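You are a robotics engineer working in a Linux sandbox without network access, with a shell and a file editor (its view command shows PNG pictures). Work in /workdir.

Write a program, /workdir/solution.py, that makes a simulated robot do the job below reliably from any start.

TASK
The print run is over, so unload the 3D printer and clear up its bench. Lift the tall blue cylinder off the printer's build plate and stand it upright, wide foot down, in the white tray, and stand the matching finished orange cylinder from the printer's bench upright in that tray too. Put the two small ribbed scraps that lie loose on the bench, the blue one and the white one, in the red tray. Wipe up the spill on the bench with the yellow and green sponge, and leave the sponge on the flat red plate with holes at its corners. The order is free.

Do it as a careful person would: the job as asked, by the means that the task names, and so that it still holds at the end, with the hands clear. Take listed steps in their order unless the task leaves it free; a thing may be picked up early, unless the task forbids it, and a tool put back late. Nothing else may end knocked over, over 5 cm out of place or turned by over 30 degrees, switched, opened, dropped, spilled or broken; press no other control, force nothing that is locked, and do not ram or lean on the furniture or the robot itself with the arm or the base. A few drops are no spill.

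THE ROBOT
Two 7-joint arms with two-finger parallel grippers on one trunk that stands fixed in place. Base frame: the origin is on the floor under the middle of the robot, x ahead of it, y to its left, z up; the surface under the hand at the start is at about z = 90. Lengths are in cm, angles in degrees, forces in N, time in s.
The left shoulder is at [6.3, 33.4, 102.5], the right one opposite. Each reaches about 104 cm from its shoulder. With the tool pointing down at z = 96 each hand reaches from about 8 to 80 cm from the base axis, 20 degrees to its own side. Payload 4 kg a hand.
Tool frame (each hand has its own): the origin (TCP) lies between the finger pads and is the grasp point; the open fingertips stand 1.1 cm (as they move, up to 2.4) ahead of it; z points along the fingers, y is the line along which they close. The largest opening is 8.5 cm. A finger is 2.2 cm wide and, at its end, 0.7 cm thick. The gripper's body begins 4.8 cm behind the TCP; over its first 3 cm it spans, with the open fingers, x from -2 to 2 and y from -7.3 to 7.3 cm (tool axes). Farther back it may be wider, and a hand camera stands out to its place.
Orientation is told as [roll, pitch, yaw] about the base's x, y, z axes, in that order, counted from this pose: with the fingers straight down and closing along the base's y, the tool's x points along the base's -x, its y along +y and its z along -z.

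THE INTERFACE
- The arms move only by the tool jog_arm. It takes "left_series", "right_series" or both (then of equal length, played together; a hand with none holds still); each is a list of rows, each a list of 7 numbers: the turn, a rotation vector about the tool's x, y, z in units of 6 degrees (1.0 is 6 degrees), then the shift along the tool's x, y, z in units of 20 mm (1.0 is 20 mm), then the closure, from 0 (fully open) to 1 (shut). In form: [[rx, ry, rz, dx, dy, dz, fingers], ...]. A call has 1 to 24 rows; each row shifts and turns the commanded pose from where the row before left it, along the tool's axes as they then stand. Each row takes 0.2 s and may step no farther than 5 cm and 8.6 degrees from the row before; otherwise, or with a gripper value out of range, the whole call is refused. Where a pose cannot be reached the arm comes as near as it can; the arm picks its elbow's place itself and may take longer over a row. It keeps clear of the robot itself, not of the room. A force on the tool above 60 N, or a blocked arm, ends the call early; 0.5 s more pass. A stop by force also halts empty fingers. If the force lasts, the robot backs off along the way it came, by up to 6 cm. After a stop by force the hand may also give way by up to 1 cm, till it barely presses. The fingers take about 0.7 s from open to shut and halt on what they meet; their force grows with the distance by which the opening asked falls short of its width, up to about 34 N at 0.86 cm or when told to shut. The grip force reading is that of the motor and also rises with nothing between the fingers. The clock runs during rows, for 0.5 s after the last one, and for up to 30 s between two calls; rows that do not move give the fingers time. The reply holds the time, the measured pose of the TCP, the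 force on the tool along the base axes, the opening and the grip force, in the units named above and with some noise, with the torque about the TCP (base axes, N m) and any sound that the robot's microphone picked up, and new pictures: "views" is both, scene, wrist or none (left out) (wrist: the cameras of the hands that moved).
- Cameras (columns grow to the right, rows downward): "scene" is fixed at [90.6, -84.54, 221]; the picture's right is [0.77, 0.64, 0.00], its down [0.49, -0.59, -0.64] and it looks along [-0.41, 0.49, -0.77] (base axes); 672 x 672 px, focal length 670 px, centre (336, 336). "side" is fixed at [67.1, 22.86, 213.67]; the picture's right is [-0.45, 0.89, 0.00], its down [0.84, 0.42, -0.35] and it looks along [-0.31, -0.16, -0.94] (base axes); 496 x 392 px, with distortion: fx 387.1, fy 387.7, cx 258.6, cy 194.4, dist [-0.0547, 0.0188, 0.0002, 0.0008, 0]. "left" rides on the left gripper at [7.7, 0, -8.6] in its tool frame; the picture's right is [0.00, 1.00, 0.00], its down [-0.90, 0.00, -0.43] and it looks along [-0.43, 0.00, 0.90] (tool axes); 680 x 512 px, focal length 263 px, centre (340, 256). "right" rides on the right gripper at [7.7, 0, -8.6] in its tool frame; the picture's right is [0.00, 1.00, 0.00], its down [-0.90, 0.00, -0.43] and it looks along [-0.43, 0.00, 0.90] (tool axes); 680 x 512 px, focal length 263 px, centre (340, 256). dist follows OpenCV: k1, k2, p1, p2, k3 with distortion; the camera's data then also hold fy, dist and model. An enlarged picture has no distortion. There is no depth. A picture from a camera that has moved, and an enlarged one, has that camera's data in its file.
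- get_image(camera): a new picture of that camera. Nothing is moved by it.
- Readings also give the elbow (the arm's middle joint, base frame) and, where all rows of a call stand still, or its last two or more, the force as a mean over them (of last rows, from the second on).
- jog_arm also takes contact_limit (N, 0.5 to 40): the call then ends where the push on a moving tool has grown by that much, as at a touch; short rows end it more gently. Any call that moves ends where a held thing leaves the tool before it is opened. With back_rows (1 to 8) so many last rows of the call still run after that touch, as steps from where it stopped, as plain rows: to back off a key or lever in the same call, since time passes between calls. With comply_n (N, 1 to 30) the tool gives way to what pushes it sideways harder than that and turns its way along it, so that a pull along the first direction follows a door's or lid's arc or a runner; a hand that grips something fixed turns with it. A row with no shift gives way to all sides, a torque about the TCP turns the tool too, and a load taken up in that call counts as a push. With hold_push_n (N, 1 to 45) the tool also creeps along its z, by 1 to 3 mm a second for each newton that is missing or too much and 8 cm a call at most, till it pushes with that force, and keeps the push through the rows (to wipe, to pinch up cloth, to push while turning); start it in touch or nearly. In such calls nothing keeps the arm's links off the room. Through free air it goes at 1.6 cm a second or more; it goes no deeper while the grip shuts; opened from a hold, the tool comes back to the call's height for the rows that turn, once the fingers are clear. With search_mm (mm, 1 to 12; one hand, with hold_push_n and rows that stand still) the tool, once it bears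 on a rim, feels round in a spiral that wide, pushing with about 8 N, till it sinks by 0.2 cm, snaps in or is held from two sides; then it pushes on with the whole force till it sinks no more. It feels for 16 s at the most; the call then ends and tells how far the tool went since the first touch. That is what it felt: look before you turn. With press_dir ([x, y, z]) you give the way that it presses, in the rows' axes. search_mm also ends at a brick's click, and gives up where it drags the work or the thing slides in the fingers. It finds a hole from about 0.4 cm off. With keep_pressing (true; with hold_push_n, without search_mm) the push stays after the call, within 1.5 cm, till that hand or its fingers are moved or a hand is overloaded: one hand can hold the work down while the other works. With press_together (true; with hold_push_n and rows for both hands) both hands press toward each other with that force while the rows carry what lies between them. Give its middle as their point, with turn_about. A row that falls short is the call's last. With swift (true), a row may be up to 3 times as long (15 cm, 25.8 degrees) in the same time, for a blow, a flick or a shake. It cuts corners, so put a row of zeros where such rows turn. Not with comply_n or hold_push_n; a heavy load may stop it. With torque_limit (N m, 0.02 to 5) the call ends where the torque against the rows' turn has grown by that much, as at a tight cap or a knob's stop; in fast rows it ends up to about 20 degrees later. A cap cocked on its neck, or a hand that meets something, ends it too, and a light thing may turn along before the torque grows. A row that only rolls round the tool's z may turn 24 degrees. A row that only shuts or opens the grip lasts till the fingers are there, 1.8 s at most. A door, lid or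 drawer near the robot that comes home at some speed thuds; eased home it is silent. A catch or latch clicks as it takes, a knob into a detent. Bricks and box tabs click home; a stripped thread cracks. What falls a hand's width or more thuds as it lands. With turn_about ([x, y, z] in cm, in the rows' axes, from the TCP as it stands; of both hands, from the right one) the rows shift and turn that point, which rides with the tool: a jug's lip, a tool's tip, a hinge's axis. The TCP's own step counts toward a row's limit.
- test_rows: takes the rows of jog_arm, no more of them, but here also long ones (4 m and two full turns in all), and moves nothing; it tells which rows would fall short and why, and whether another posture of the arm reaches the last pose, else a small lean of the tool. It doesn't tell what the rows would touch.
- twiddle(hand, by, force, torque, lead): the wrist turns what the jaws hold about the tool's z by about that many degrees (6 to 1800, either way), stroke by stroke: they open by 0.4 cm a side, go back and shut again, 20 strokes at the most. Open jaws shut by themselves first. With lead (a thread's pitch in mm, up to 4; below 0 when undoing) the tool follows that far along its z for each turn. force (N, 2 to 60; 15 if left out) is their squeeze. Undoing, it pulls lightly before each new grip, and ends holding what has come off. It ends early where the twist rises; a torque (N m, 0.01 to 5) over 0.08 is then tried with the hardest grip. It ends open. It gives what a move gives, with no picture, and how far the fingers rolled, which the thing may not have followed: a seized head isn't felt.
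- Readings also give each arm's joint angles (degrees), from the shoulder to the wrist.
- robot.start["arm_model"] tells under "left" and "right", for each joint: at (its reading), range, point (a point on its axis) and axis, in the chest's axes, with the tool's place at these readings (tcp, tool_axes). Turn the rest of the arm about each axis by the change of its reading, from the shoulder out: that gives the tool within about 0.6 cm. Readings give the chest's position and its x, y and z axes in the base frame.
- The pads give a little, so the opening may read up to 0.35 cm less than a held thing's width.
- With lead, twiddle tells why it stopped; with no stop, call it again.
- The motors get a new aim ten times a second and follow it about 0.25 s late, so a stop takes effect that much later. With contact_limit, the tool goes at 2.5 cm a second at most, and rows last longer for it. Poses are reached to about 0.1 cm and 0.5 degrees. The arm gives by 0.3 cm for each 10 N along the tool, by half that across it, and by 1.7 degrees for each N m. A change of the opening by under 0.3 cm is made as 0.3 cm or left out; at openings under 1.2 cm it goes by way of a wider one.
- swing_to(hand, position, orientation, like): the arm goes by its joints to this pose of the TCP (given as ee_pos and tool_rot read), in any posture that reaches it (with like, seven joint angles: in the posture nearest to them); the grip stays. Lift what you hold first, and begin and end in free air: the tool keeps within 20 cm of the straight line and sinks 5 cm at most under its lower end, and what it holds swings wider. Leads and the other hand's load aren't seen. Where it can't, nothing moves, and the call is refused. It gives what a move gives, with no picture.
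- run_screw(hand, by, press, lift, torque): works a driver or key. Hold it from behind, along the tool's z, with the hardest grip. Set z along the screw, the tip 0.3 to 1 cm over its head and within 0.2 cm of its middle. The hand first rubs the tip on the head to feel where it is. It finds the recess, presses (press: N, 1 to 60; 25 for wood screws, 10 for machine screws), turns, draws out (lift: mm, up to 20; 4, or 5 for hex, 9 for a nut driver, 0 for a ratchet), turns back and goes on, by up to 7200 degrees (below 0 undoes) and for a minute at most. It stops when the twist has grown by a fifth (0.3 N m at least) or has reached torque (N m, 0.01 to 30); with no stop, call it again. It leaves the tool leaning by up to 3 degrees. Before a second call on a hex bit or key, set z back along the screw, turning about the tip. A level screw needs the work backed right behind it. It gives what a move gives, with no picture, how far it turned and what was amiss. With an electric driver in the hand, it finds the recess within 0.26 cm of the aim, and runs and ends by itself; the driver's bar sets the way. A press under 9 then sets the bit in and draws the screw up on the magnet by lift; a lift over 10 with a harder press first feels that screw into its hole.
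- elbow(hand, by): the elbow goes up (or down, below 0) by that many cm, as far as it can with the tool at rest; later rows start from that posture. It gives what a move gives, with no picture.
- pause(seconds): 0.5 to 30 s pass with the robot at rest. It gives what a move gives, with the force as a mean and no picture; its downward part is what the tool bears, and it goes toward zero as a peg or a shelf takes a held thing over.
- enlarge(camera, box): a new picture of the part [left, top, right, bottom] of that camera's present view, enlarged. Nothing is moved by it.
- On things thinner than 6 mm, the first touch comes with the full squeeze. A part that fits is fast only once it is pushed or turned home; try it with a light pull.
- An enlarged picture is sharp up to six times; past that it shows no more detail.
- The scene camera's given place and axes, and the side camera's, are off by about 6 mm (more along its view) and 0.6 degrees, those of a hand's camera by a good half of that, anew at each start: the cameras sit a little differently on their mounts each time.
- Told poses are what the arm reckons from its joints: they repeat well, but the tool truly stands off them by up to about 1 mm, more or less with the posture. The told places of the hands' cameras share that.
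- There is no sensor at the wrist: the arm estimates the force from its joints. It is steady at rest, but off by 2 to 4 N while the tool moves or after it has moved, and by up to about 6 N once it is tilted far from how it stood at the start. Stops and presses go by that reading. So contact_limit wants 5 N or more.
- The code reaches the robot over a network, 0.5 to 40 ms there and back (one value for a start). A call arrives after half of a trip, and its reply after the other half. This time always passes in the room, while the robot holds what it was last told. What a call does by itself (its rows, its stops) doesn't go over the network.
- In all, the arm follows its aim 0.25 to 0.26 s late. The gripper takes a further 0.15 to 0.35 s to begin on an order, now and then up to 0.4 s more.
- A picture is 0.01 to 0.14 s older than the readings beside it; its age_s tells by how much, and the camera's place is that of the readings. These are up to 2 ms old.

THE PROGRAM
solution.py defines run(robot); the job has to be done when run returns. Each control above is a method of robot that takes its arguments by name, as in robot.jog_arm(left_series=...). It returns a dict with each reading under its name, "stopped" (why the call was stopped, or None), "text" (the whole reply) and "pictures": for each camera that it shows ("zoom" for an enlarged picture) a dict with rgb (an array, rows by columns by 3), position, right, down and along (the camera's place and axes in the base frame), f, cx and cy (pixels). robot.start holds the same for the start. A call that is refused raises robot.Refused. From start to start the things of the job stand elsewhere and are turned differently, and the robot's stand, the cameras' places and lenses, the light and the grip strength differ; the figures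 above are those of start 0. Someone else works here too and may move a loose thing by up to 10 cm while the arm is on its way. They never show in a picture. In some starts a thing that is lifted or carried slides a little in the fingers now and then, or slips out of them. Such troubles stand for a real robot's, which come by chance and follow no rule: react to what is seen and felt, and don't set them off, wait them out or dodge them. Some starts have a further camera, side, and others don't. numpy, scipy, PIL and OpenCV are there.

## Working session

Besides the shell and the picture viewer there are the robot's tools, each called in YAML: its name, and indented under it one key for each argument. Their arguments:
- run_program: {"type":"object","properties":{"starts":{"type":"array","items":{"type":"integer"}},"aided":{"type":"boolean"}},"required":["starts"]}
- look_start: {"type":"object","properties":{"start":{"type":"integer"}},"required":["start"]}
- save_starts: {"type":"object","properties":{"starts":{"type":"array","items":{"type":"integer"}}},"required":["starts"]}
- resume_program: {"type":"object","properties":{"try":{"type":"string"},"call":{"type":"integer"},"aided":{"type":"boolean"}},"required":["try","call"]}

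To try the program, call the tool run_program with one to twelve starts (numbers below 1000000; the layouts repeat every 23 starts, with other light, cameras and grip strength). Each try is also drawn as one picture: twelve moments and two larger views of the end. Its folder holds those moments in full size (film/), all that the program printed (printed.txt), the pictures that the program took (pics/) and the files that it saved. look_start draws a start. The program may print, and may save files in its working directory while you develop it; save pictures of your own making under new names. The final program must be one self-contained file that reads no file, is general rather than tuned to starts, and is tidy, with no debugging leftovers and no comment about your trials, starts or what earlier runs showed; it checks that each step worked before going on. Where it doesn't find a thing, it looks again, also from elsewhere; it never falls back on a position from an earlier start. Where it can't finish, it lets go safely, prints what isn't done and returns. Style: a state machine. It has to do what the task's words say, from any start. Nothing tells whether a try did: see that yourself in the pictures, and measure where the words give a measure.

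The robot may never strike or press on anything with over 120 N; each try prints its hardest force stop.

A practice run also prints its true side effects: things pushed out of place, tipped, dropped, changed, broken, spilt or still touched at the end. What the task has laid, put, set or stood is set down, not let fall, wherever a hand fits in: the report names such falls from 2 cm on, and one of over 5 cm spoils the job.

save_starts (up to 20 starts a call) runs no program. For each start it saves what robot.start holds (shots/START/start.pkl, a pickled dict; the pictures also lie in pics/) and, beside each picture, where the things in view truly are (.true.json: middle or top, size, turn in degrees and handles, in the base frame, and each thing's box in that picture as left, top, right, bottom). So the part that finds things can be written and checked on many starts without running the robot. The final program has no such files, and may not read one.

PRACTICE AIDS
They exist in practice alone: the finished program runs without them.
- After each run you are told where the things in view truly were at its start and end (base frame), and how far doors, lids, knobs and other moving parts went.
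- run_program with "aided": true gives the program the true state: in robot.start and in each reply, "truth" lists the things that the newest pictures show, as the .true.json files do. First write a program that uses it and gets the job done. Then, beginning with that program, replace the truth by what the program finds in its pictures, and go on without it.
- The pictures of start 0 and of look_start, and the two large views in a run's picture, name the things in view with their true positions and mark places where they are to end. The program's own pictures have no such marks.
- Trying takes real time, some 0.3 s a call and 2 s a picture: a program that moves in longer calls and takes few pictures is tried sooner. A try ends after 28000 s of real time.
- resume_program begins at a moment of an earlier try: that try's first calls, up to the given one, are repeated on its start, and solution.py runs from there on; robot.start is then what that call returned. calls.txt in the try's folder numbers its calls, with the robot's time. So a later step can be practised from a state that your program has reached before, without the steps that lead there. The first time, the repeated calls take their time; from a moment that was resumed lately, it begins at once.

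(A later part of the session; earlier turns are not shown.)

```bash
cd /workdir && cat src/4_arm.py src/5_plans.py
```

```text
# ---------------------------------------------------------------------------- the arms

UPPER_ARM, FOREARM, WRIST_TO_TCP = 42.08, 31.43, 30.95
BENCH_TOP = Block(np.array([60.0, 0.0]), 0, (50, 200), 0, BENCH)
MAST = Block(np.zeros(2), 0, (0, 0), 0, 200, 6)


@dataclass(eq=False)
class Plan:
    """A pose for the tool, the straight way in to it, and the opening of the fingers there."""
    pose: Pose
    way_in: np.ndarray
    opening: float
    cost: float

    @property
    def hover(self):
        return self.pose.shifted(-self.way_in)

    def resembles(self, other):
        near = np.linalg.norm(self.pose.origin - other.pose.origin) < 3.5
        return near and angle_between(self.pose.axes, other.pose.axes) < 25


def ways_between(start, end, passable):
    """Passable chains of stances: first the plain ones that rise over things, then ones found by search."""
    top = max(start[2], end[2])
    lifts = sorted(itertools.product((0, 3, 6, 10, 15, 21), (0, 7, -7, 14)), key=lambda p: p[0] + abs(p[1]) / 2)
    plain = [[]] + [[np.array([stance[0] - back, stance[1], top + rise, *stance[3:]]) for stance in (start, end)]
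                    for rise, back in lifts]
    chains = ([start, *vias, end] for vias in plain)
    yield from itertools.islice((chain for chain in chains if passable(*chain)), 2)
    dice = np.random.default_rng(0)
    while (chain := search_way(start, end, passable, dice)) is not None:
        short = [chain[0]]
        while len(chain) > 1:
            skip = next(i for i in range(len(chain) - 1, 0, -1) if i == 1 or passable(chain[0], chain[i]))
            chain = chain[skip:]
            short.append(chain[0])
        yield short


def search_way(start, end, passable, dice):
    """Grow a tree of passable steps from either end till the two can be joined."""
    weights = np.array([1, 1, 1, 0.25, 0.35, 0.35])
    trees = [[[start]], [[end]]]

    def nearest(tree, stance):
        return min(tree, key=lambda branch: np.linalg.norm((branch[-1] - stance) * weights))
    for turn in range(400):
        target = start + dice.uniform(-0.1, 1.1, 6) * (end - start) + dice.normal((0, 0, 6, 0, 0, 0), (10, 10, 6, 35, 18, 18))
        branch = nearest(trees[turn % 2], target)
        step = (target - branch[-1]) * min(1, dice.uniform(4, 20) / np.linalg.norm((target - branch[-1]) * weights))
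        if passable(branch[-1], branch[-1] + step):
            branch = branch + [branch[-1] + step]
            trees[turn % 2].append(branch)
            other = nearest(trees[1 - turn % 2], branch[-1])
            if passable(branch[-1], other[-1]):
                return (branch + other[::-1])[::-1 if turn % 2 else 1]
    return None


class Arm:
    """One arm: its readings, its moves and its camera."""

    def __init__(self, robot, hand):
        self.robot, self.hand, self.side = robot, hand, SIDE[hand]
        self.shoulder = np.add(robot.start["chest position"], robot.start["arm_model"][hand]["point"][1])
        self.closure = 0.0
        self.held = None
        self.way_out, self.failures = [], []
        self.mount = None
        self.read(robot.start)

    def read(self, reply):
        turn = Rotation.from_euler("xyz", reply[self.hand + "_tool_rot"], degrees=True)
        self.tool = Pose(np.array(reply[self.hand + "_ee_pos"], float), turn.as_matrix() @ FINGERS_DOWN)
        self.width = reply[self.hand + "_width"]
        self.joints = reply[self.hand + "_joint angles"]
        self.elbow = np.array(reply[self.hand + "_elbow"], float)

    def look(self):
        picture = self.robot.get_image(camera=self.hand)["pictures"][self.hand]
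        return View(picture, self.tool, self.width, self.mount)

    def load(self):
        """The held thing where it is now."""
        return Thing(self.held.name, self.tool @ self.held.pose)

    def take_load(self, thing):
        self.held = Thing(thing.name, self.tool.inverse() @ thing.pose)

    def cloud(self, opening=None):
        hand = hand_cloud(round(self.width if opening is None else opening, 1))
        return hand if self.held is None else np.vstack([hand, self.held.skin()])

    def blocks(self):
        """The arm as an obstacle for the other one."""
        joints = [self.shoulder - 15 * UP, self.elbow, self.wrist(self.tool), self.tool.outward((0, 0, -5))]
        beads = np.vstack([np.linspace(a, b, 5) for a, b in zip(joints, joints[1:])])
        return [Block(bead, 0, (0, 0), bead[2] - 9, bead[2] + 9, 9) for bead in beads]

    # -- postures

    @staticmethod
    def wrist(pose):
        return pose.outward((0, 0, -WRIST_TO_TCP))

    def highest_elbow(self, pose):
        reach = self.wrist(pose) - self.shoulder
        span = np.linalg.norm(reach)
        along = min((UPPER_ARM ** 2 - FOREARM ** 2 + span ** 2) / (2 * span), UPPER_ARM)
        upward = unit(UP * span ** 2 - reach[2] * reach)
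        return self.shoulder + along * reach / span + np.sqrt(UPPER_ARM ** 2 - along ** 2) * upward

    def slack(self, pose):
        """By how many degrees the joints keep off their limits in this pose, with the elbow up."""
        wrist = self.wrist(pose)
        reach = wrist - self.shoulder
        span = np.linalg.norm(reach)
        off_trunk = max(wrist[0] - 7, self.side * wrist[1] - 45)
        stretch = 6 * min(span - 27, UPPER_ARM + FOREARM - 1.5 - span, off_trunk)
        if stretch < -6:
            return stretch
        normal = heading(bearing(reach) + 90)
        forearm = unit(wrist - self.highest_elbow(pose))
        hinge = unit(np.cross(forearm, pose.axes[:, 2]))
        bend, roll, twist = np.degrees(np.arccos(np.clip(
            [forearm @ pose.axes[:, 2], hinge @ normal, -hinge @ pose.axes[:, 1]], -1, 1)))
        return min(stretch, 2 * (115 - bend), bend - 15, 168 - roll, 168 - twist)

    def stance(self, pose):
        """A pose as [x, y, z, twist, lean x, lean y]. The twist counts from where the last joint runs out."""
        pointing = pose.axes[:, 2]
        lean = np.degrees(np.arccos(np.clip(-pointing[2], -1, 1))) * unit(pointing[:2])
        yaw = bearing(-(tip_over(lean).T @ pose.axes)[:, 0])
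        return np.array([*pose.origin, (yaw - bearing(self.wrist(pose) - self.shoulder)) % 360, *lean])

    def present_stance(self):
        stance = self.stance(self.tool)
        stance[3] += 360 * round((180 - self.side * self.joints[6] - stance[3]) / 360)
        return stance

    def pose_of(self, stance):
        wrist = self.wrist(Pose(stance[:3], attitude(0, stance[4:])))
        return Pose(stance[:3], attitude(stance[3] + bearing(wrist - self.shoulder), stance[4:]))

    # -- planning

    def ranked(self, plans, blocks, least, plenty):
        """The plans that the arm can follow with `least` room or more, the best first."""
        heap = [(plan.cost, number, 0, plan) for number, plan in enumerate(plans)]
        heapq.heapify(heap)
        twist = self.stance(self.tool)[3]
        while heap:
            cost, number, checks, plan = heapq.heappop(heap)
            if checks == 0:
                slack = min(self.slack(plan.pose), self.slack(plan.hover))
                if slack > 0:
                    cost += max(0, 25 - slack) / 25 + self.effort(self.stance(plan.hover)[3] - twist)
                    cost += 3 * sum(plan.resembles(failure) for failure in self.failures)
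                    heapq.heappush(heap, (cost, number, 1, plan))
            elif checks == 1:
                room = self.room(plan, blocks, least, plenty)
                if room >= least:
                    heapq.heappush(heap, (cost + 4 * (plenty - room) / plenty, number, 2, plan))
            else:
                yield replace(plan, cost=cost)

    def effort(self, twist):
        """The cost of twisting the hand so far; a level hand would turn its load upside down by it."""
        if self.held is None:
            return abs(twist) / 300
        return abs(twist) / 120 + 20 * (abs(twist) > 100 and self.tool.axes[2, 2] > -0.5)

    def imagined(self, plan, thing):
        """This arm as it would be after taking the thing by that plan."""
        arm = copy.copy(self)
        arm.tool, arm.held, arm.width = plan.hover, Thing(thing.name, plan.pose.inverse() @ thing.pose), 3.0
        return arm

    def room(self, plan, blocks, least, plenty):
        cloud = self.cloud(plan.opening)
        points = plan.pose.outward(cloud)
        if points[cloud[:, 2] < -6, 2].min() < BENCH + 0.8:
            return -1
        room = clearance(points, blocks, plenty)
        if room < least:
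            return room
        shares = np.linspace(0, 1, 2 + int(np.linalg.norm(plan.way_in) / 1.5))[1:]
        return min(room, clearance(points - shares[:, None, None] * plan.way_in, blocks, plenty).min())

    def sweep(self, start, end):
        """The poses, a row apart, from one stance to another."""
        count = int(max(np.linalg.norm(end[:3] - start[:3]) / 3.3, np.abs(end - start)[3:].max() / 7)) + 1
        while True:
            poses = [self.pose_of(stance) for stance in np.linspace(start, end, count + 1)]
            turn = max(angle_between(a.axes, b.axes) for a, b in zip(poses, poses[1:]))
            if turn < 7.5 or count > 150:
                return poses
            count = int(count * turn / 7) + 1

    def route(self, goal, blocks, onward=(), margin=2.5):
        """Poses that lead to the goal clear of everything, with the onward poses then in reach; or None."""
        start, end, cloud = self.present_stance(), self.stance(goal), self.cloud()
        blocks = blocks + [BENCH_TOP]
        ends = [(pose.origin, clearance(pose.outward(cloud), blocks, margin)) for pose in (self.tool, goal)]
        least_slack = min(0, self.slack(self.tool) - 2)

        def passable(*stances):
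            for poses in (self.sweep(a, b) for a, b in zip(stances, stances[1:])):
                if any(self.slack(pose) < least_slack for pose in poses):
                    return False
                points = np.array([pose.outward(cloud) for pose in poses])
                origins = np.array([pose.origin for pose in poses])
                wanted = np.min([room + 0.15 * np.linalg.norm(origins - origin, axis=1) for origin, room in ends], 0)
                wanted = np.minimum(wanted, margin) - 0.15
                points = np.concatenate([points, (points[1:] + points[:-1]) / 2])
                if np.any(clearance(points, blocks, margin) < np.r_[wanted, np.minimum(wanted[1:], wanted[:-1]) - 0.1]):
                    return False
            return True

        for stances in itertools.islice(ways_between(start, end, passable), 4):
            poses = [pose for a, b in zip(stances, stances[1:]) for pose in self.sweep(a, b)[1:]]
            if self.reaches(poses, onward):
                return poses
        return None

    def reaches(self, poses, onward):
        picked = [*poses[::-1][::len(poses) // 22 + 1][::-1], *onward]
        try:
            reply = self.robot.test_rows(**{self.hand + "_series": self.rows(picked)})
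        except self.robot.Refused:
            return True
        return "fall short" not in reply["text"]

    # -- moving

    def rows(self, poses):
        return [[*map(float, turn_between(a.axes, b.axes) / 6), *map(float, a.inward(b.origin) / 2), self.closure]
                for a, b in zip([self.tool, *poses], poses)]

    def jog(self, rows, **options):
        """Play the rows; gives the reason if they were stopped."""
        try:
            reply = self.robot.jog_arm(**{self.hand + "_series": rows}, **options)
        except self.robot.Refused as refusal:
            raise Setback(f"the move was refused: {refusal}") from refusal
        self.read(reply)
        return reply["stopped"]

    def follow(self, poses, **options):
        for first in range(0, len(poses), 24):
            part = poses[first:first + 24]
            stopped = self.jog(self.rows(part), **options)
            if stopped:
                return stopped
            if np.linalg.norm(self.tool.origin - part[-1].origin) > 1.0 \
                    or angle_between(self.tool.axes, part[-1].axes) > 3:
                return "the arm fell short"
        return None

    def line(self, goal, step):
        shift, turn = goal.origin - self.tool.origin, turn_between(self.tool.axes, goal.axes)
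        count = int(max(np.linalg.norm(shift) / step, np.linalg.norm(turn) / 5)) + 1
        return [Pose(self.tool.origin + share * shift,
                     self.tool.axes @ Rotation.from_rotvec(share * turn, degrees=True).as_matrix())
                for share in np.arange(1, count + 1) / count]

    def move(self, poses, **options):
        stopped = self.follow(poses, **options)
        if stopped:
            raise Setback(stopped)

    def travel(self, poses):
        """Move through free air with the elbow kept up; a level hand lets it sag soonest."""
        count = 8 if min(self.wrist(pose)[2] for pose in poses) < 118 else 24
        for first in range(0, len(poses), count):
            self.raise_elbow()
            self.move(poses[first:first + count])
        self.raise_elbow()

    def raise_elbow(self):
        sag = float(self.highest_elbow(self.tool)[2] - self.elbow[2])
        if sag > 4:
            with suppress(self.robot.Refused):
                self.read(self.robot.elbow(hand=self.hand, by=min(sag, 20)))

    @property
    def twisted(self):
        """Whether the shoulder's first and third joints have wound up against each other."""
        return not -65 < self.joints[0] + self.joints[2] < 112

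    def untwist(self):
        like = [42 - self.side * bearing(self.wrist(self.tool) - self.shoulder), 0, 42, self.joints[3], 0, 109,
                self.side * (180 - float(self.present_stance()[3]))]
        turn = Rotation.from_matrix(self.tool.axes @ FINGERS_DOWN).as_euler("xyz", degrees=True)
        with suppress(self.robot.Refused):
            self.read(self.robot.swing_to(hand=self.hand, position=self.tool.origin.tolist(),
                                          orientation=turn.tolist(), like=like))

    def slide(self, goal, step=1.5, **options):
        self.move(self.line(goal, step), **options)

    def feel(self, goal, step, force):
        """Move gently toward the goal till something is touched; gives the way that is left."""
        stopped = self.follow(self.line(goal, step), contact_limit=force)
        if stopped and "as much as was asked" not in stopped:
            raise Setback(stopped)
        return float(np.linalg.norm(goal.origin - self.tool.origin))

    def fingers(self, opening):
        closure = float(np.clip(1 - opening / FULLY_OPEN, 0, 1))
        if abs(closure - self.closure) > 0.01:
            self.closure = closure
            self.jog([[0.0] * 6 + [closure]] * 2)

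    def back_out(self):
        """Leave a tight place by the way that was noted on going in."""
        while self.way_out:
            self.slide(self.way_out[0])
            self.way_out.pop(0)


# ---------------------------------------------------------------------------- ways to look, grasp, wipe and set down

CAMERA_IN_TOOL = np.array([7.7, 0.0, -8.6])
SPONGE_SQUEEZED, SPONGE_LET_GO, CYLINDER_LET_GO = 4.9, 7.6, 6.0


def landmarks(thing):
    """A few points of a thing that a view of it should show."""
    if thing.name == SPILL:
        return thing.outline
    if thing.name in CYLINDERS:
        return thing.pose.outward([3 * UP, CYLINDER_HEIGHT * UP])
    length, width, height = SIZE[thing.name]
    return thing.pose.outward(lattice((-0.5, 0, 0.5), (-0.5, 0, 0.5), [1]) * (length, width, height))


def hidden_share(camera, points, blocks):
    """The share of the points that the blocks hide from a camera."""
    lines = points[:, None] + np.linspace(0.1, 1, 36)[:, None] ** 2 * (camera - points)[:, None]
    return float(np.mean(clearance(lines, blocks, 1) < 0.1))


def viewpoints(arm, points, distance, blocks, pitches=(0, 18, -15, 35)):
    """Poses from which the camera shows the points above the fingers, with little in between."""
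    target = points.mean(0)
    sight = unit((-0.02 if arm.held else -0.14, 0, 1))
    for yaw, pitch, roll in itertools.product(range(0, 360, 20), pitches, (0, 20, -20)):
        axes = attitude(yaw, pitch * heading(yaw) + roll * heading(yaw + 90))
        camera = target - distance * axes @ sight
        pose = Pose(camera - axes @ CAMERA_IN_TOOL, axes)
        hidden = hidden_share(camera, points, blocks)
        way = np.linalg.norm(pose.origin - arm.tool.origin)
        yield Plan(pose, np.zeros(3), arm.width, 8 * hidden + (abs(pitch - pitches[0]) + abs(roll)) / 25 + way / 100)


def distinct_plans(plans, count):
    """The first few plans that differ from each other in the tool's attitude."""
    kept = []
    for plan in itertools.islice(plans, 40):
        if all(angle_between(plan.pose.axes, other.pose.axes) > 12 for other in kept):
            kept.append(plan)
        if len(kept) == count:
            break
    return kept


def scrap_grasps(scrap):
    """Pinch the scrap low with the fingertips, leaning away from whatever stands near."""
    for yaw, pitch in itertools.product(range(0, 360, 10), (0, 10, -10, 20, -20, 30, -30)):
        closing, axes = heading(yaw + 90), attitude(yaw, pitch * heading(yaw))
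        across = (scrap.outline - scrap.pose.origin) @ closing
        width = max(float(np.ptp(across)), 2.0)
        pad = lattice(np.linspace(-1, 1, 9), [0], fingertip(2.0) - np.linspace(0, 1, 5)) @ axes.T
        bite = pad[pad[:, 2] < pad[:, 2].min() + 0.7].mean(0)
        origin = scrap.pose.origin + closing * (across.min() + across.max()) / 2 - bite
        origin[2] = scrap.pose.origin[2] + 0.17 - pad[:, 2].min()
        askew = abs((yaw - scrap.yaw + 90) % 180 - 90)
        cost = abs(pitch) / 15 + min(askew, 110 - askew) / 70
        for spare, offset in itertools.product((1.0, 0.7, 0.45), (0, 0.4, -0.4)):
            for way_in in (7 * axes[:, 2], -7 * UP) if pitch else (-7 * UP,):
                yield Plan(Pose(origin + offset * heading(yaw), axes), way_in, width + 2 * spare,
                           cost + 2.5 * (1 - spare) + 1.5 * abs(offset))


def scrap_presses(scrap, way):
    """Set the shut fingertips on top of the scrap, to draw it that way."""
    tips = lattice((-1, 0, 1), (-0.6, 0, 0.6), [fingertip(0)])
    for yaw, pitch, roll in itertools.product(range(0, 360, 15), (0, 12, -12, 24, -24), (0, 8, -8, 16, -16)):
        axes = attitude(yaw, pitch * heading(yaw) + roll * heading(yaw + 90))
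        turned = tips @ axes.T
        lowest = turned[turned[:, 2] < turned[:, 2].min() + 0.05].mean(0)
        for offset, way_in in itertools.product((0, 0.35, 0.7), (5 * axes[:, 2], -5 * UP)):
            top = scrap.pose.outward(SIZE[scrap.name][2] * UP) + offset * unit(way)
            yield Plan(Pose(top - lowest, axes), way_in, 0.0, abs(pitch) / 30 + abs(roll) / 16 + 3 * offset ** 2)


def sponge_grasps(sponge):
    for half_turn, offset, opening in itertools.product((0, 180), (0, 1, -1, 2, -2), (FULLY_OPEN, 7.6, 7.0)):
        pose = Pose(sponge.pose.outward((offset, 0, 3.0)), attitude(sponge.yaw + half_turn))
        yield Plan(pose, -9 * UP, opening, 0.6 * abs(offset) + 0.5 * (FULLY_OPEN - opening))


def standing_cylinder_grasps(cylinder):
    """Take the stem from above."""
    for yaw, pitch, opening in itertools.product(range(0, 360, 15), (0, 12, -12), (7.5, 6.0, 5.0)):
        axes = attitude(yaw, pitch * heading(yaw))
        pose = Pose(cylinder.pose.outward((CYLINDER_HEIGHT - 3.0) * UP), axes)
        yield Plan(pose, -9.5 * UP, opening, abs(pitch) / 10 + 0.5 * (7.5 - opening))


def printer_grasps(cylinder, printer):
    """Reach in level under the gantry, camera below, and take the stem from the side."""
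    for yaw, slant, inside in itertools.product(range(-24, 25, 2), (0, 0.5, 1), (-5.5, 0, 4, 8, 10)):
        depth = max(cylinder.pose.origin[0] - (printer.pose.origin[0] + PRINTER_FRONT + inside), 7)
        axes = attitude(yaw, 86 * heading(yaw))
        pose = Pose(cylinder.pose.origin + 10.5 * UP - 0.3 * heading(yaw), axes)
        way_in = heading(slant * yaw)
        yield Plan(pose, way_in * depth / way_in[0], 7.0, abs(yaw) / 20 + 0.3 * (1 - slant) + (inside + 5.5) / 6)


def fallen_cylinder_grasps(cylinder):
    """Take the stem with the fingers leaning toward the foot, so that less of a turn stands it up."""
    stem = bearing(cylinder.pose.axes[:, 2])
    for half_turn, pitch, height, opening in itertools.product((0, 180), (45, 30, 15, 0), (10.5, 9.0), (6.5, 5.2)):
        axes = attitude(stem + half_turn, -pitch * heading(stem))
        origin = cylinder.pose.outward(height * UP) - 0.8 * axes[:, 2]
        lowest = (hand_cloud(3.0) @ axes.T)[:, 2].min()
        origin[2] = max(origin[2], BENCH + TRAY_FLOOR + 0.1 - lowest)
        yield Plan(Pose(origin, axes), -8 * UP, opening, (45 - pitch) / 30 + 0.3 * (10.5 - height) + 0.4 * (6.5 - opening))


def scrap_set_downs(held, places, opening):
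    """Any attitude will do, as long as the scrap is let go just over one of the places, each (point, cost)."""
    cloud = np.vstack([held.skin(), hand_cloud(2.0)])
    for yaw, pitch in itertools.product(range(0, 360, 20), (0, 15, -15, 30, -30)):
        axes = attitude(yaw, pitch * heading(yaw))
        lowest = axes @ held.middle * (1, 1, 0) + ((cloud @ axes.T)[:, 2].min() - 0.2) * UP
        tilt = np.degrees(np.arccos(min(1, (axes @ held.pose.axes)[2, 2])))
        for point, cost in places:
            yield Plan(Pose(point - lowest, axes), -4.1 * UP, opening, cost + tilt / 40 + abs(pitch) / 60)


def upright_set_downs(held, places, rise, opening):
    """Tool poses that stand the held thing at one of the places, each given as (origin, yaw, cost)."""
    back = held.pose.inverse()
    for origin, yaw, cost in places:
        yield Plan(Pose(origin, spin(yaw)) @ back, -rise * UP, opening, cost)


def tray_places(tray, other):
    """Places for a cylinder, toward an end of the white tray and well away from the other cylinder."""
    for x, y in itertools.product((5.5, -5.5, 4.0, -4.0, 6.3, -6.3, 2, -2), (0, 1.5, -1.5)):
        origin = tray.pose.outward((x, y, TRAY_FLOOR))
        if all(np.linalg.norm((origin - thing.pose.origin)[:2]) > 7.5 for thing in other):
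            for yaw in range(0, 360, 10):
                yield origin, yaw, 0.3 * abs(abs(x) - 5.5) + 0.2 * abs(y)


def wiping_lanes(arm, stain, blocks):
    """Straight strokes across the sponge's width that sweep over all of the stain: [(from, to), ...]."""
    length, width, _ = SIZE[SPONGE]
    back, cloud = arm.held.pose.inverse(), arm.cloud()
    cloud = cloud[cloud[:, 2] > -9.5]
    middle, now = stain.mean(0), arm.present_stance()[3]
    best = (np.inf, [])
    for yaw in range(0, 360, 15):
        frame = Pose(middle, spin(yaw))
        local = frame.inward(stain)
        steps = np.arange(local[:, 1].min() - 2, local[:, 1].max() + 2.1, 0.5)
        lanes = []
        for offset in np.arange(local[:, 0].min() + 1, local[:, 0].max() + 0.5, 1.0) if np.ptp(local[:, 0]) > 2 else (0, 1.5, -1.5):
            poses = [Pose(frame.outward((offset, step, 0)), frame.axes) @ back for step in steps]
            if min(arm.slack(poses[0]), arm.slack(poses[-1])) < 4:
                continue
            free = clearance(np.array([pose.outward(cloud) for pose in poses]), blocks, 1) > 0.7
            runs, count = ndimage.label(free)
            if count:
                run = np.flatnonzero(runs == np.bincount(runs)[1:].argmax() + 1)
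                rubbed = (np.abs(local[:, 1:2] - steps[run]) < width / 2).sum(1) * 0.5
                rubbed *= np.clip(length / 2 - np.abs(local[:, 0] - offset), 0, 1)
                lanes.append((rubbed, (poses[run[0]], poses[run[-1]])))
        wanting, chosen = np.full(len(stain), 4.0), []
        while lanes and len(chosen) < 4:
            rubbed, ends = max(lanes, key=lambda lane: np.minimum(lane[0], wanting).sum())
            if np.minimum(rubbed, wanting).sum() < 1:
                break
            wanting, chosen = np.maximum(wanting - rubbed, 0), chosen + [ends]
        if chosen:
            cost = 20 * np.mean(wanting ** 2) + 0.2 * len(chosen) + abs(arm.stance(chosen[0][0])[3] - now) / 300
            best = min(best, (cost, chosen), key=lambda pair: pair[0])
    return best[1]
```

```bash
cd /workdir && cat dev/debug.py dev/s.py && python3 dev/s.py 020_start10 170 | head -150
```

```text
import time as _time, pickle as _pk
_LOGF=open('log.txt','w')
def _log(*a):
    _LOGF.write(' '.join(str(x) for x in a)+'\n'); _LOGF.flush()
np.set_printoptions(precision=2,suppress=True,linewidth=200)
_VIEWS=[]
def _wrap(cls,name,after):
    f=getattr(cls,name)
    def g(self,*a,**k):
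        t=_time.process_time(); r=f(self,*a,**k); after(self,r,_time.process_time()-t,*a,**k); return r
    setattr(cls,name,g)
def _desc(t): return 'None' if t is None else f'{t.pose.origin} yaw {t.yaw:.0f}'+('' if t.upright else f' axis {t.pose.axes[:,2]}')+(f' area {area(t.outline):.1f}' if t.outline is not None else '')
def _state(name):
    f=getattr(Job,name)
    def g(self):
        _log('==',name.upper(),self.name,f'call {_N[0]} cpu {_time.process_time():.0f}')
        try: return f(self)
        except Setback as e: _log('!! SETBACK',e); raise
        finally:
            _pk.dump(dict(views=_VIEWS),open('views.pkl','wb'))
    setattr(Job,name,g)
for _s in State:
    if _s is not State.END: _state(_s.name.lower())
_Q=[0]
_nm=Bench.note_moves
def _note_moves(self,view,but):
    old=dict(self.things); _Q[0]=1
    try: _nm(self,view,but)
    finally: _Q[0]=0
    for n,t in self.things.items():
        if old.get(n) is not t: _log('  MOVED',n,_desc(old[n]),'->',_desc(t))
Bench.note_moves=_note_moves
def _found(self,r,t,name,views):
    if _Q[0]: LOG.clear(); return
    _log('  find',name,_desc(r),'|',str([np.round(x,2) if isinstance(x,float) else x for x in LOG[-1:]]).replace('np.float64','').replace('array','')[:150]); LOG.clear()
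_wrap(Bench,'find',_found)
def _looked(self,r,t):
    _log(f' look {_N[0]:03d}_{self.hand}',self.present_stance().round().astype(int).tolist(),'w',self.width,'j',np.round(self.joints).astype(int).tolist())
    _VIEWS.append(dict(n=_N[0],hand=self.hand,width=self.width,mount=None if self.mount is None else (self.mount.origin,self.mount.axes),held=None if self.held is None else (self.held.name,self.held.pose.origin,self.held.pose.axes)))
_wrap(Arm,'look',_looked)
_wrap(Arm,'route',lambda self,r,t,goal,*a,**k: (r is None or t>1.5) and _log('  route',self.hand,self.stance(goal).round(),r and len(r),f'{t:.1f}s'))
_wrap(Arm,'jog',lambda self,r,t,rows,**k: r and _log('  stop',r[11:75],self.tool.origin,'w',self.width))
_wrap(Arm,'untwist',lambda self,r,t: _log('  UNTWIST',self.hand,np.round(self.joints).astype(int).tolist(),self.tool.origin))
_re=Arm.raise_elbow
def _raise(self):
    e=self.elbow.copy(); j=np.round(self.joints).astype(int).tolist(); _re(self)
    if self.highest_elbow(self.tool)[2]-e[2]>4: _log('  ELBOW',self.hand,e,j,'->',self.elbow,np.round(self.joints).astype(int).tolist())
Arm.raise_elbow=_raise
_wrap(Arm,'feel',lambda self,r,t,*a: _log('  feel left',round(r,2),self.tool.origin))
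_wrap(Arm,'fingers',lambda self,r,t,o: _log('  fingers',round(o,2),self.width))
_wrap(Job,'reach',lambda self,r,t: r is State.GRIP and _log('  grasp',self.arm.hand,self.arm.stance(self.plan.pose),'open',round(self.plan.opening,2),'room',np.round(self.arm.room(self.plan,self.bench.blocks(self.name),0,3),2),f'{t:.1f}s'))
_wrap(Job,'bring_to',lambda self,r,t,arm,p: _log('  place',r and (arm.stance(self.plan.pose).round(1).tolist(),round(float(arm.room(self.plan,self.bench.blocks(PLATE),0,3)),2),round(float(self.plan.cost),1)),f'{t:.1f}s'))
_wrap(Job,'look_around',lambda self,r,t,arm: _log('  mount',arm.mount.origin,round(bearing(arm.mount.axes[:,0]),2)))
_wrap(Job,'survey',lambda self,r,t: _log('  clutter',[(b.centre.round().tolist(),np.round(b.half,1).tolist()) for b in self.bench.clutter]))
_CL=[None]
def _clutter(self,r,t,v):
    c=[(b.centre.round().tolist(),np.round(b.half).tolist()) for b in self.clutter]
    if [x[0] for x in c]!=_CL[0]: _log('  clutter now',c)
    _CL[0]=[x[0] for x in c]
_wrap(Bench,'note_ground',_clutter)
_wrap(Job,'stroke',lambda self,r,t,arm,a,b: _log('  stroke',a.origin,b.origin))
_wrap(Job,'is_clean',lambda self,r,t,v: _log('  clean',r,LOG[-1:]))
_fih=find_in_hand
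def find_in_hand(view,thing):
    r=_fih(view,thing); _log('  in hand',r and (view.tool.inward(r.middle)-view.tool.inward(thing.middle),turn_between(view.tool.axes.T@thing.pose.axes,view.tool.axes.T@r.pose.axes).round()),np.round(LOG[-1],2)); return r
_fl=find_litter
def find_litter(view,tray,a):
    r=_fl(view,tray,a); _log('  litter',[(b.centre.round(1).tolist(),np.round(b.half,1).tolist()) for b in r]); return r
_N=[0]
class _Robot:
    def __init__(s,r): s._r=r
    def __getattr__(s,n):
        f=getattr(s._r,n)
        if n in('start','Refused'): return f
        def g(**k):
            _N[0]+=1; r=f(**k)
            if n=='test_rows' and 'fall short' in r['text']: _log('  test:',r['text'][:200].replace('\n',' '))
            if n=='jog_arm' and 'short' in r['text']: _log('  jog:',[x[:220] for x in r['text'].split('\n') if 'short' in x])
            return r
        return g
def print(*a):
    import builtins
    _log('PRINT',*a); s=' '.join(map(str,a)); builtins.print(s if s.startswith('Not') else s[:70])
def run(robot):
    Job(_Robot(robot)).run()
"""short digest of run logs"""
import sys,glob,re
for d in sorted(glob.glob(f'/workdir/runs/{sys.argv[1]}*')):
    L=open(d+'/log.txt').read().split('\n'); st=''
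    print('#',d.split('/')[-1],[l for l in L if l.startswith('==')][-1][-20:],'looks',sum(l.startswith(' look') for l in L))
    seen=set()
    for l in L:
        if l.startswith('=='): st=l[3:].split(' cpu')[0]
        if re.search(r'SETBACK|ELBOW|UNTWIST|MOVED|test:|route .*None|clean False|place False|find .* None',l) and not ('SURVEY' in st and 'blue cyl' in l):
            k=re.sub(r'[-\d.]+','',st+l)
            if k not in seen: print('  ',st,'|',l.strip()[:int(sys.argv[2]) if sys.argv[2:] else 110])
            seen.add(k)
# 020_start10 onge call 480 cpu 37 looks 92
   SURVEY None call 0 | UNTWIST right [-10, -1, 45, 71, 1, 109, 141] [ 23.09 -57.82 124.11]
   GRIP white scrap call 34 | !! SETBACK the fingers closed to 0.0 cm
   CHECK blue scrap call 97 | UNTWIST right [-9, -1, 46, 71, 1, 109, -56] [ 22.99 -57.87 124.05]
   REACH blue cylinder call 213 | ELBOW left [ -0.68   8.31 135.89] [-78, -37, -122, 125, 115, 42, 10] -> [  9.6   14.91 140.3 ] [-107, -26, -163, 126, 114, 64, 21]
   CHECK blue cylinder call 245 | ELBOW left [  0.    50.9  140.12] [-104, 27, -114, 72, 28, 110, 57] -> [  1.39  37.59 144.09] [-124, 10, -99, 72, 7, 103, 83]
   CHECK blue cylinder call 245 | UNTWIST left [-51, 1, 5, 70, 0, 109, 96] [ 23.09  58.03 123.91]
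   REACH orange cylinder call 264 | ELBOW right [-11.1  -47.41 138.1 ] [38, -33, 43, 110, 22, 95, 77] -> [ -7.1  -32.3  142.52] [-6, -18, 27, 109, 8, 87, 106]
   CARRY sponge call 306 | ELBOW left [ -6.58  18.8  139.99] [-51, -26, -61, 125, -24, 70, 25] -> [ -1.82  31.49 143.79] [-16, -10, -47, 125, -8, 62, -2]
   REACH sponge call 381 | UNTWIST left [-61, 1, -5, 70, 0, 109, -24] [ 22.9   57.92 123.99]
   FIND sponge call 407 | UNTWIST left [-61, 1, -5, 70, 0, 109, -25] [ 22.96  58.07 123.98]
   CHECK sponge call 436 | UNTWIST left [-38, 1, 18, 70, 0, 109, -16] [ 23.2   58.14 123.98]
```

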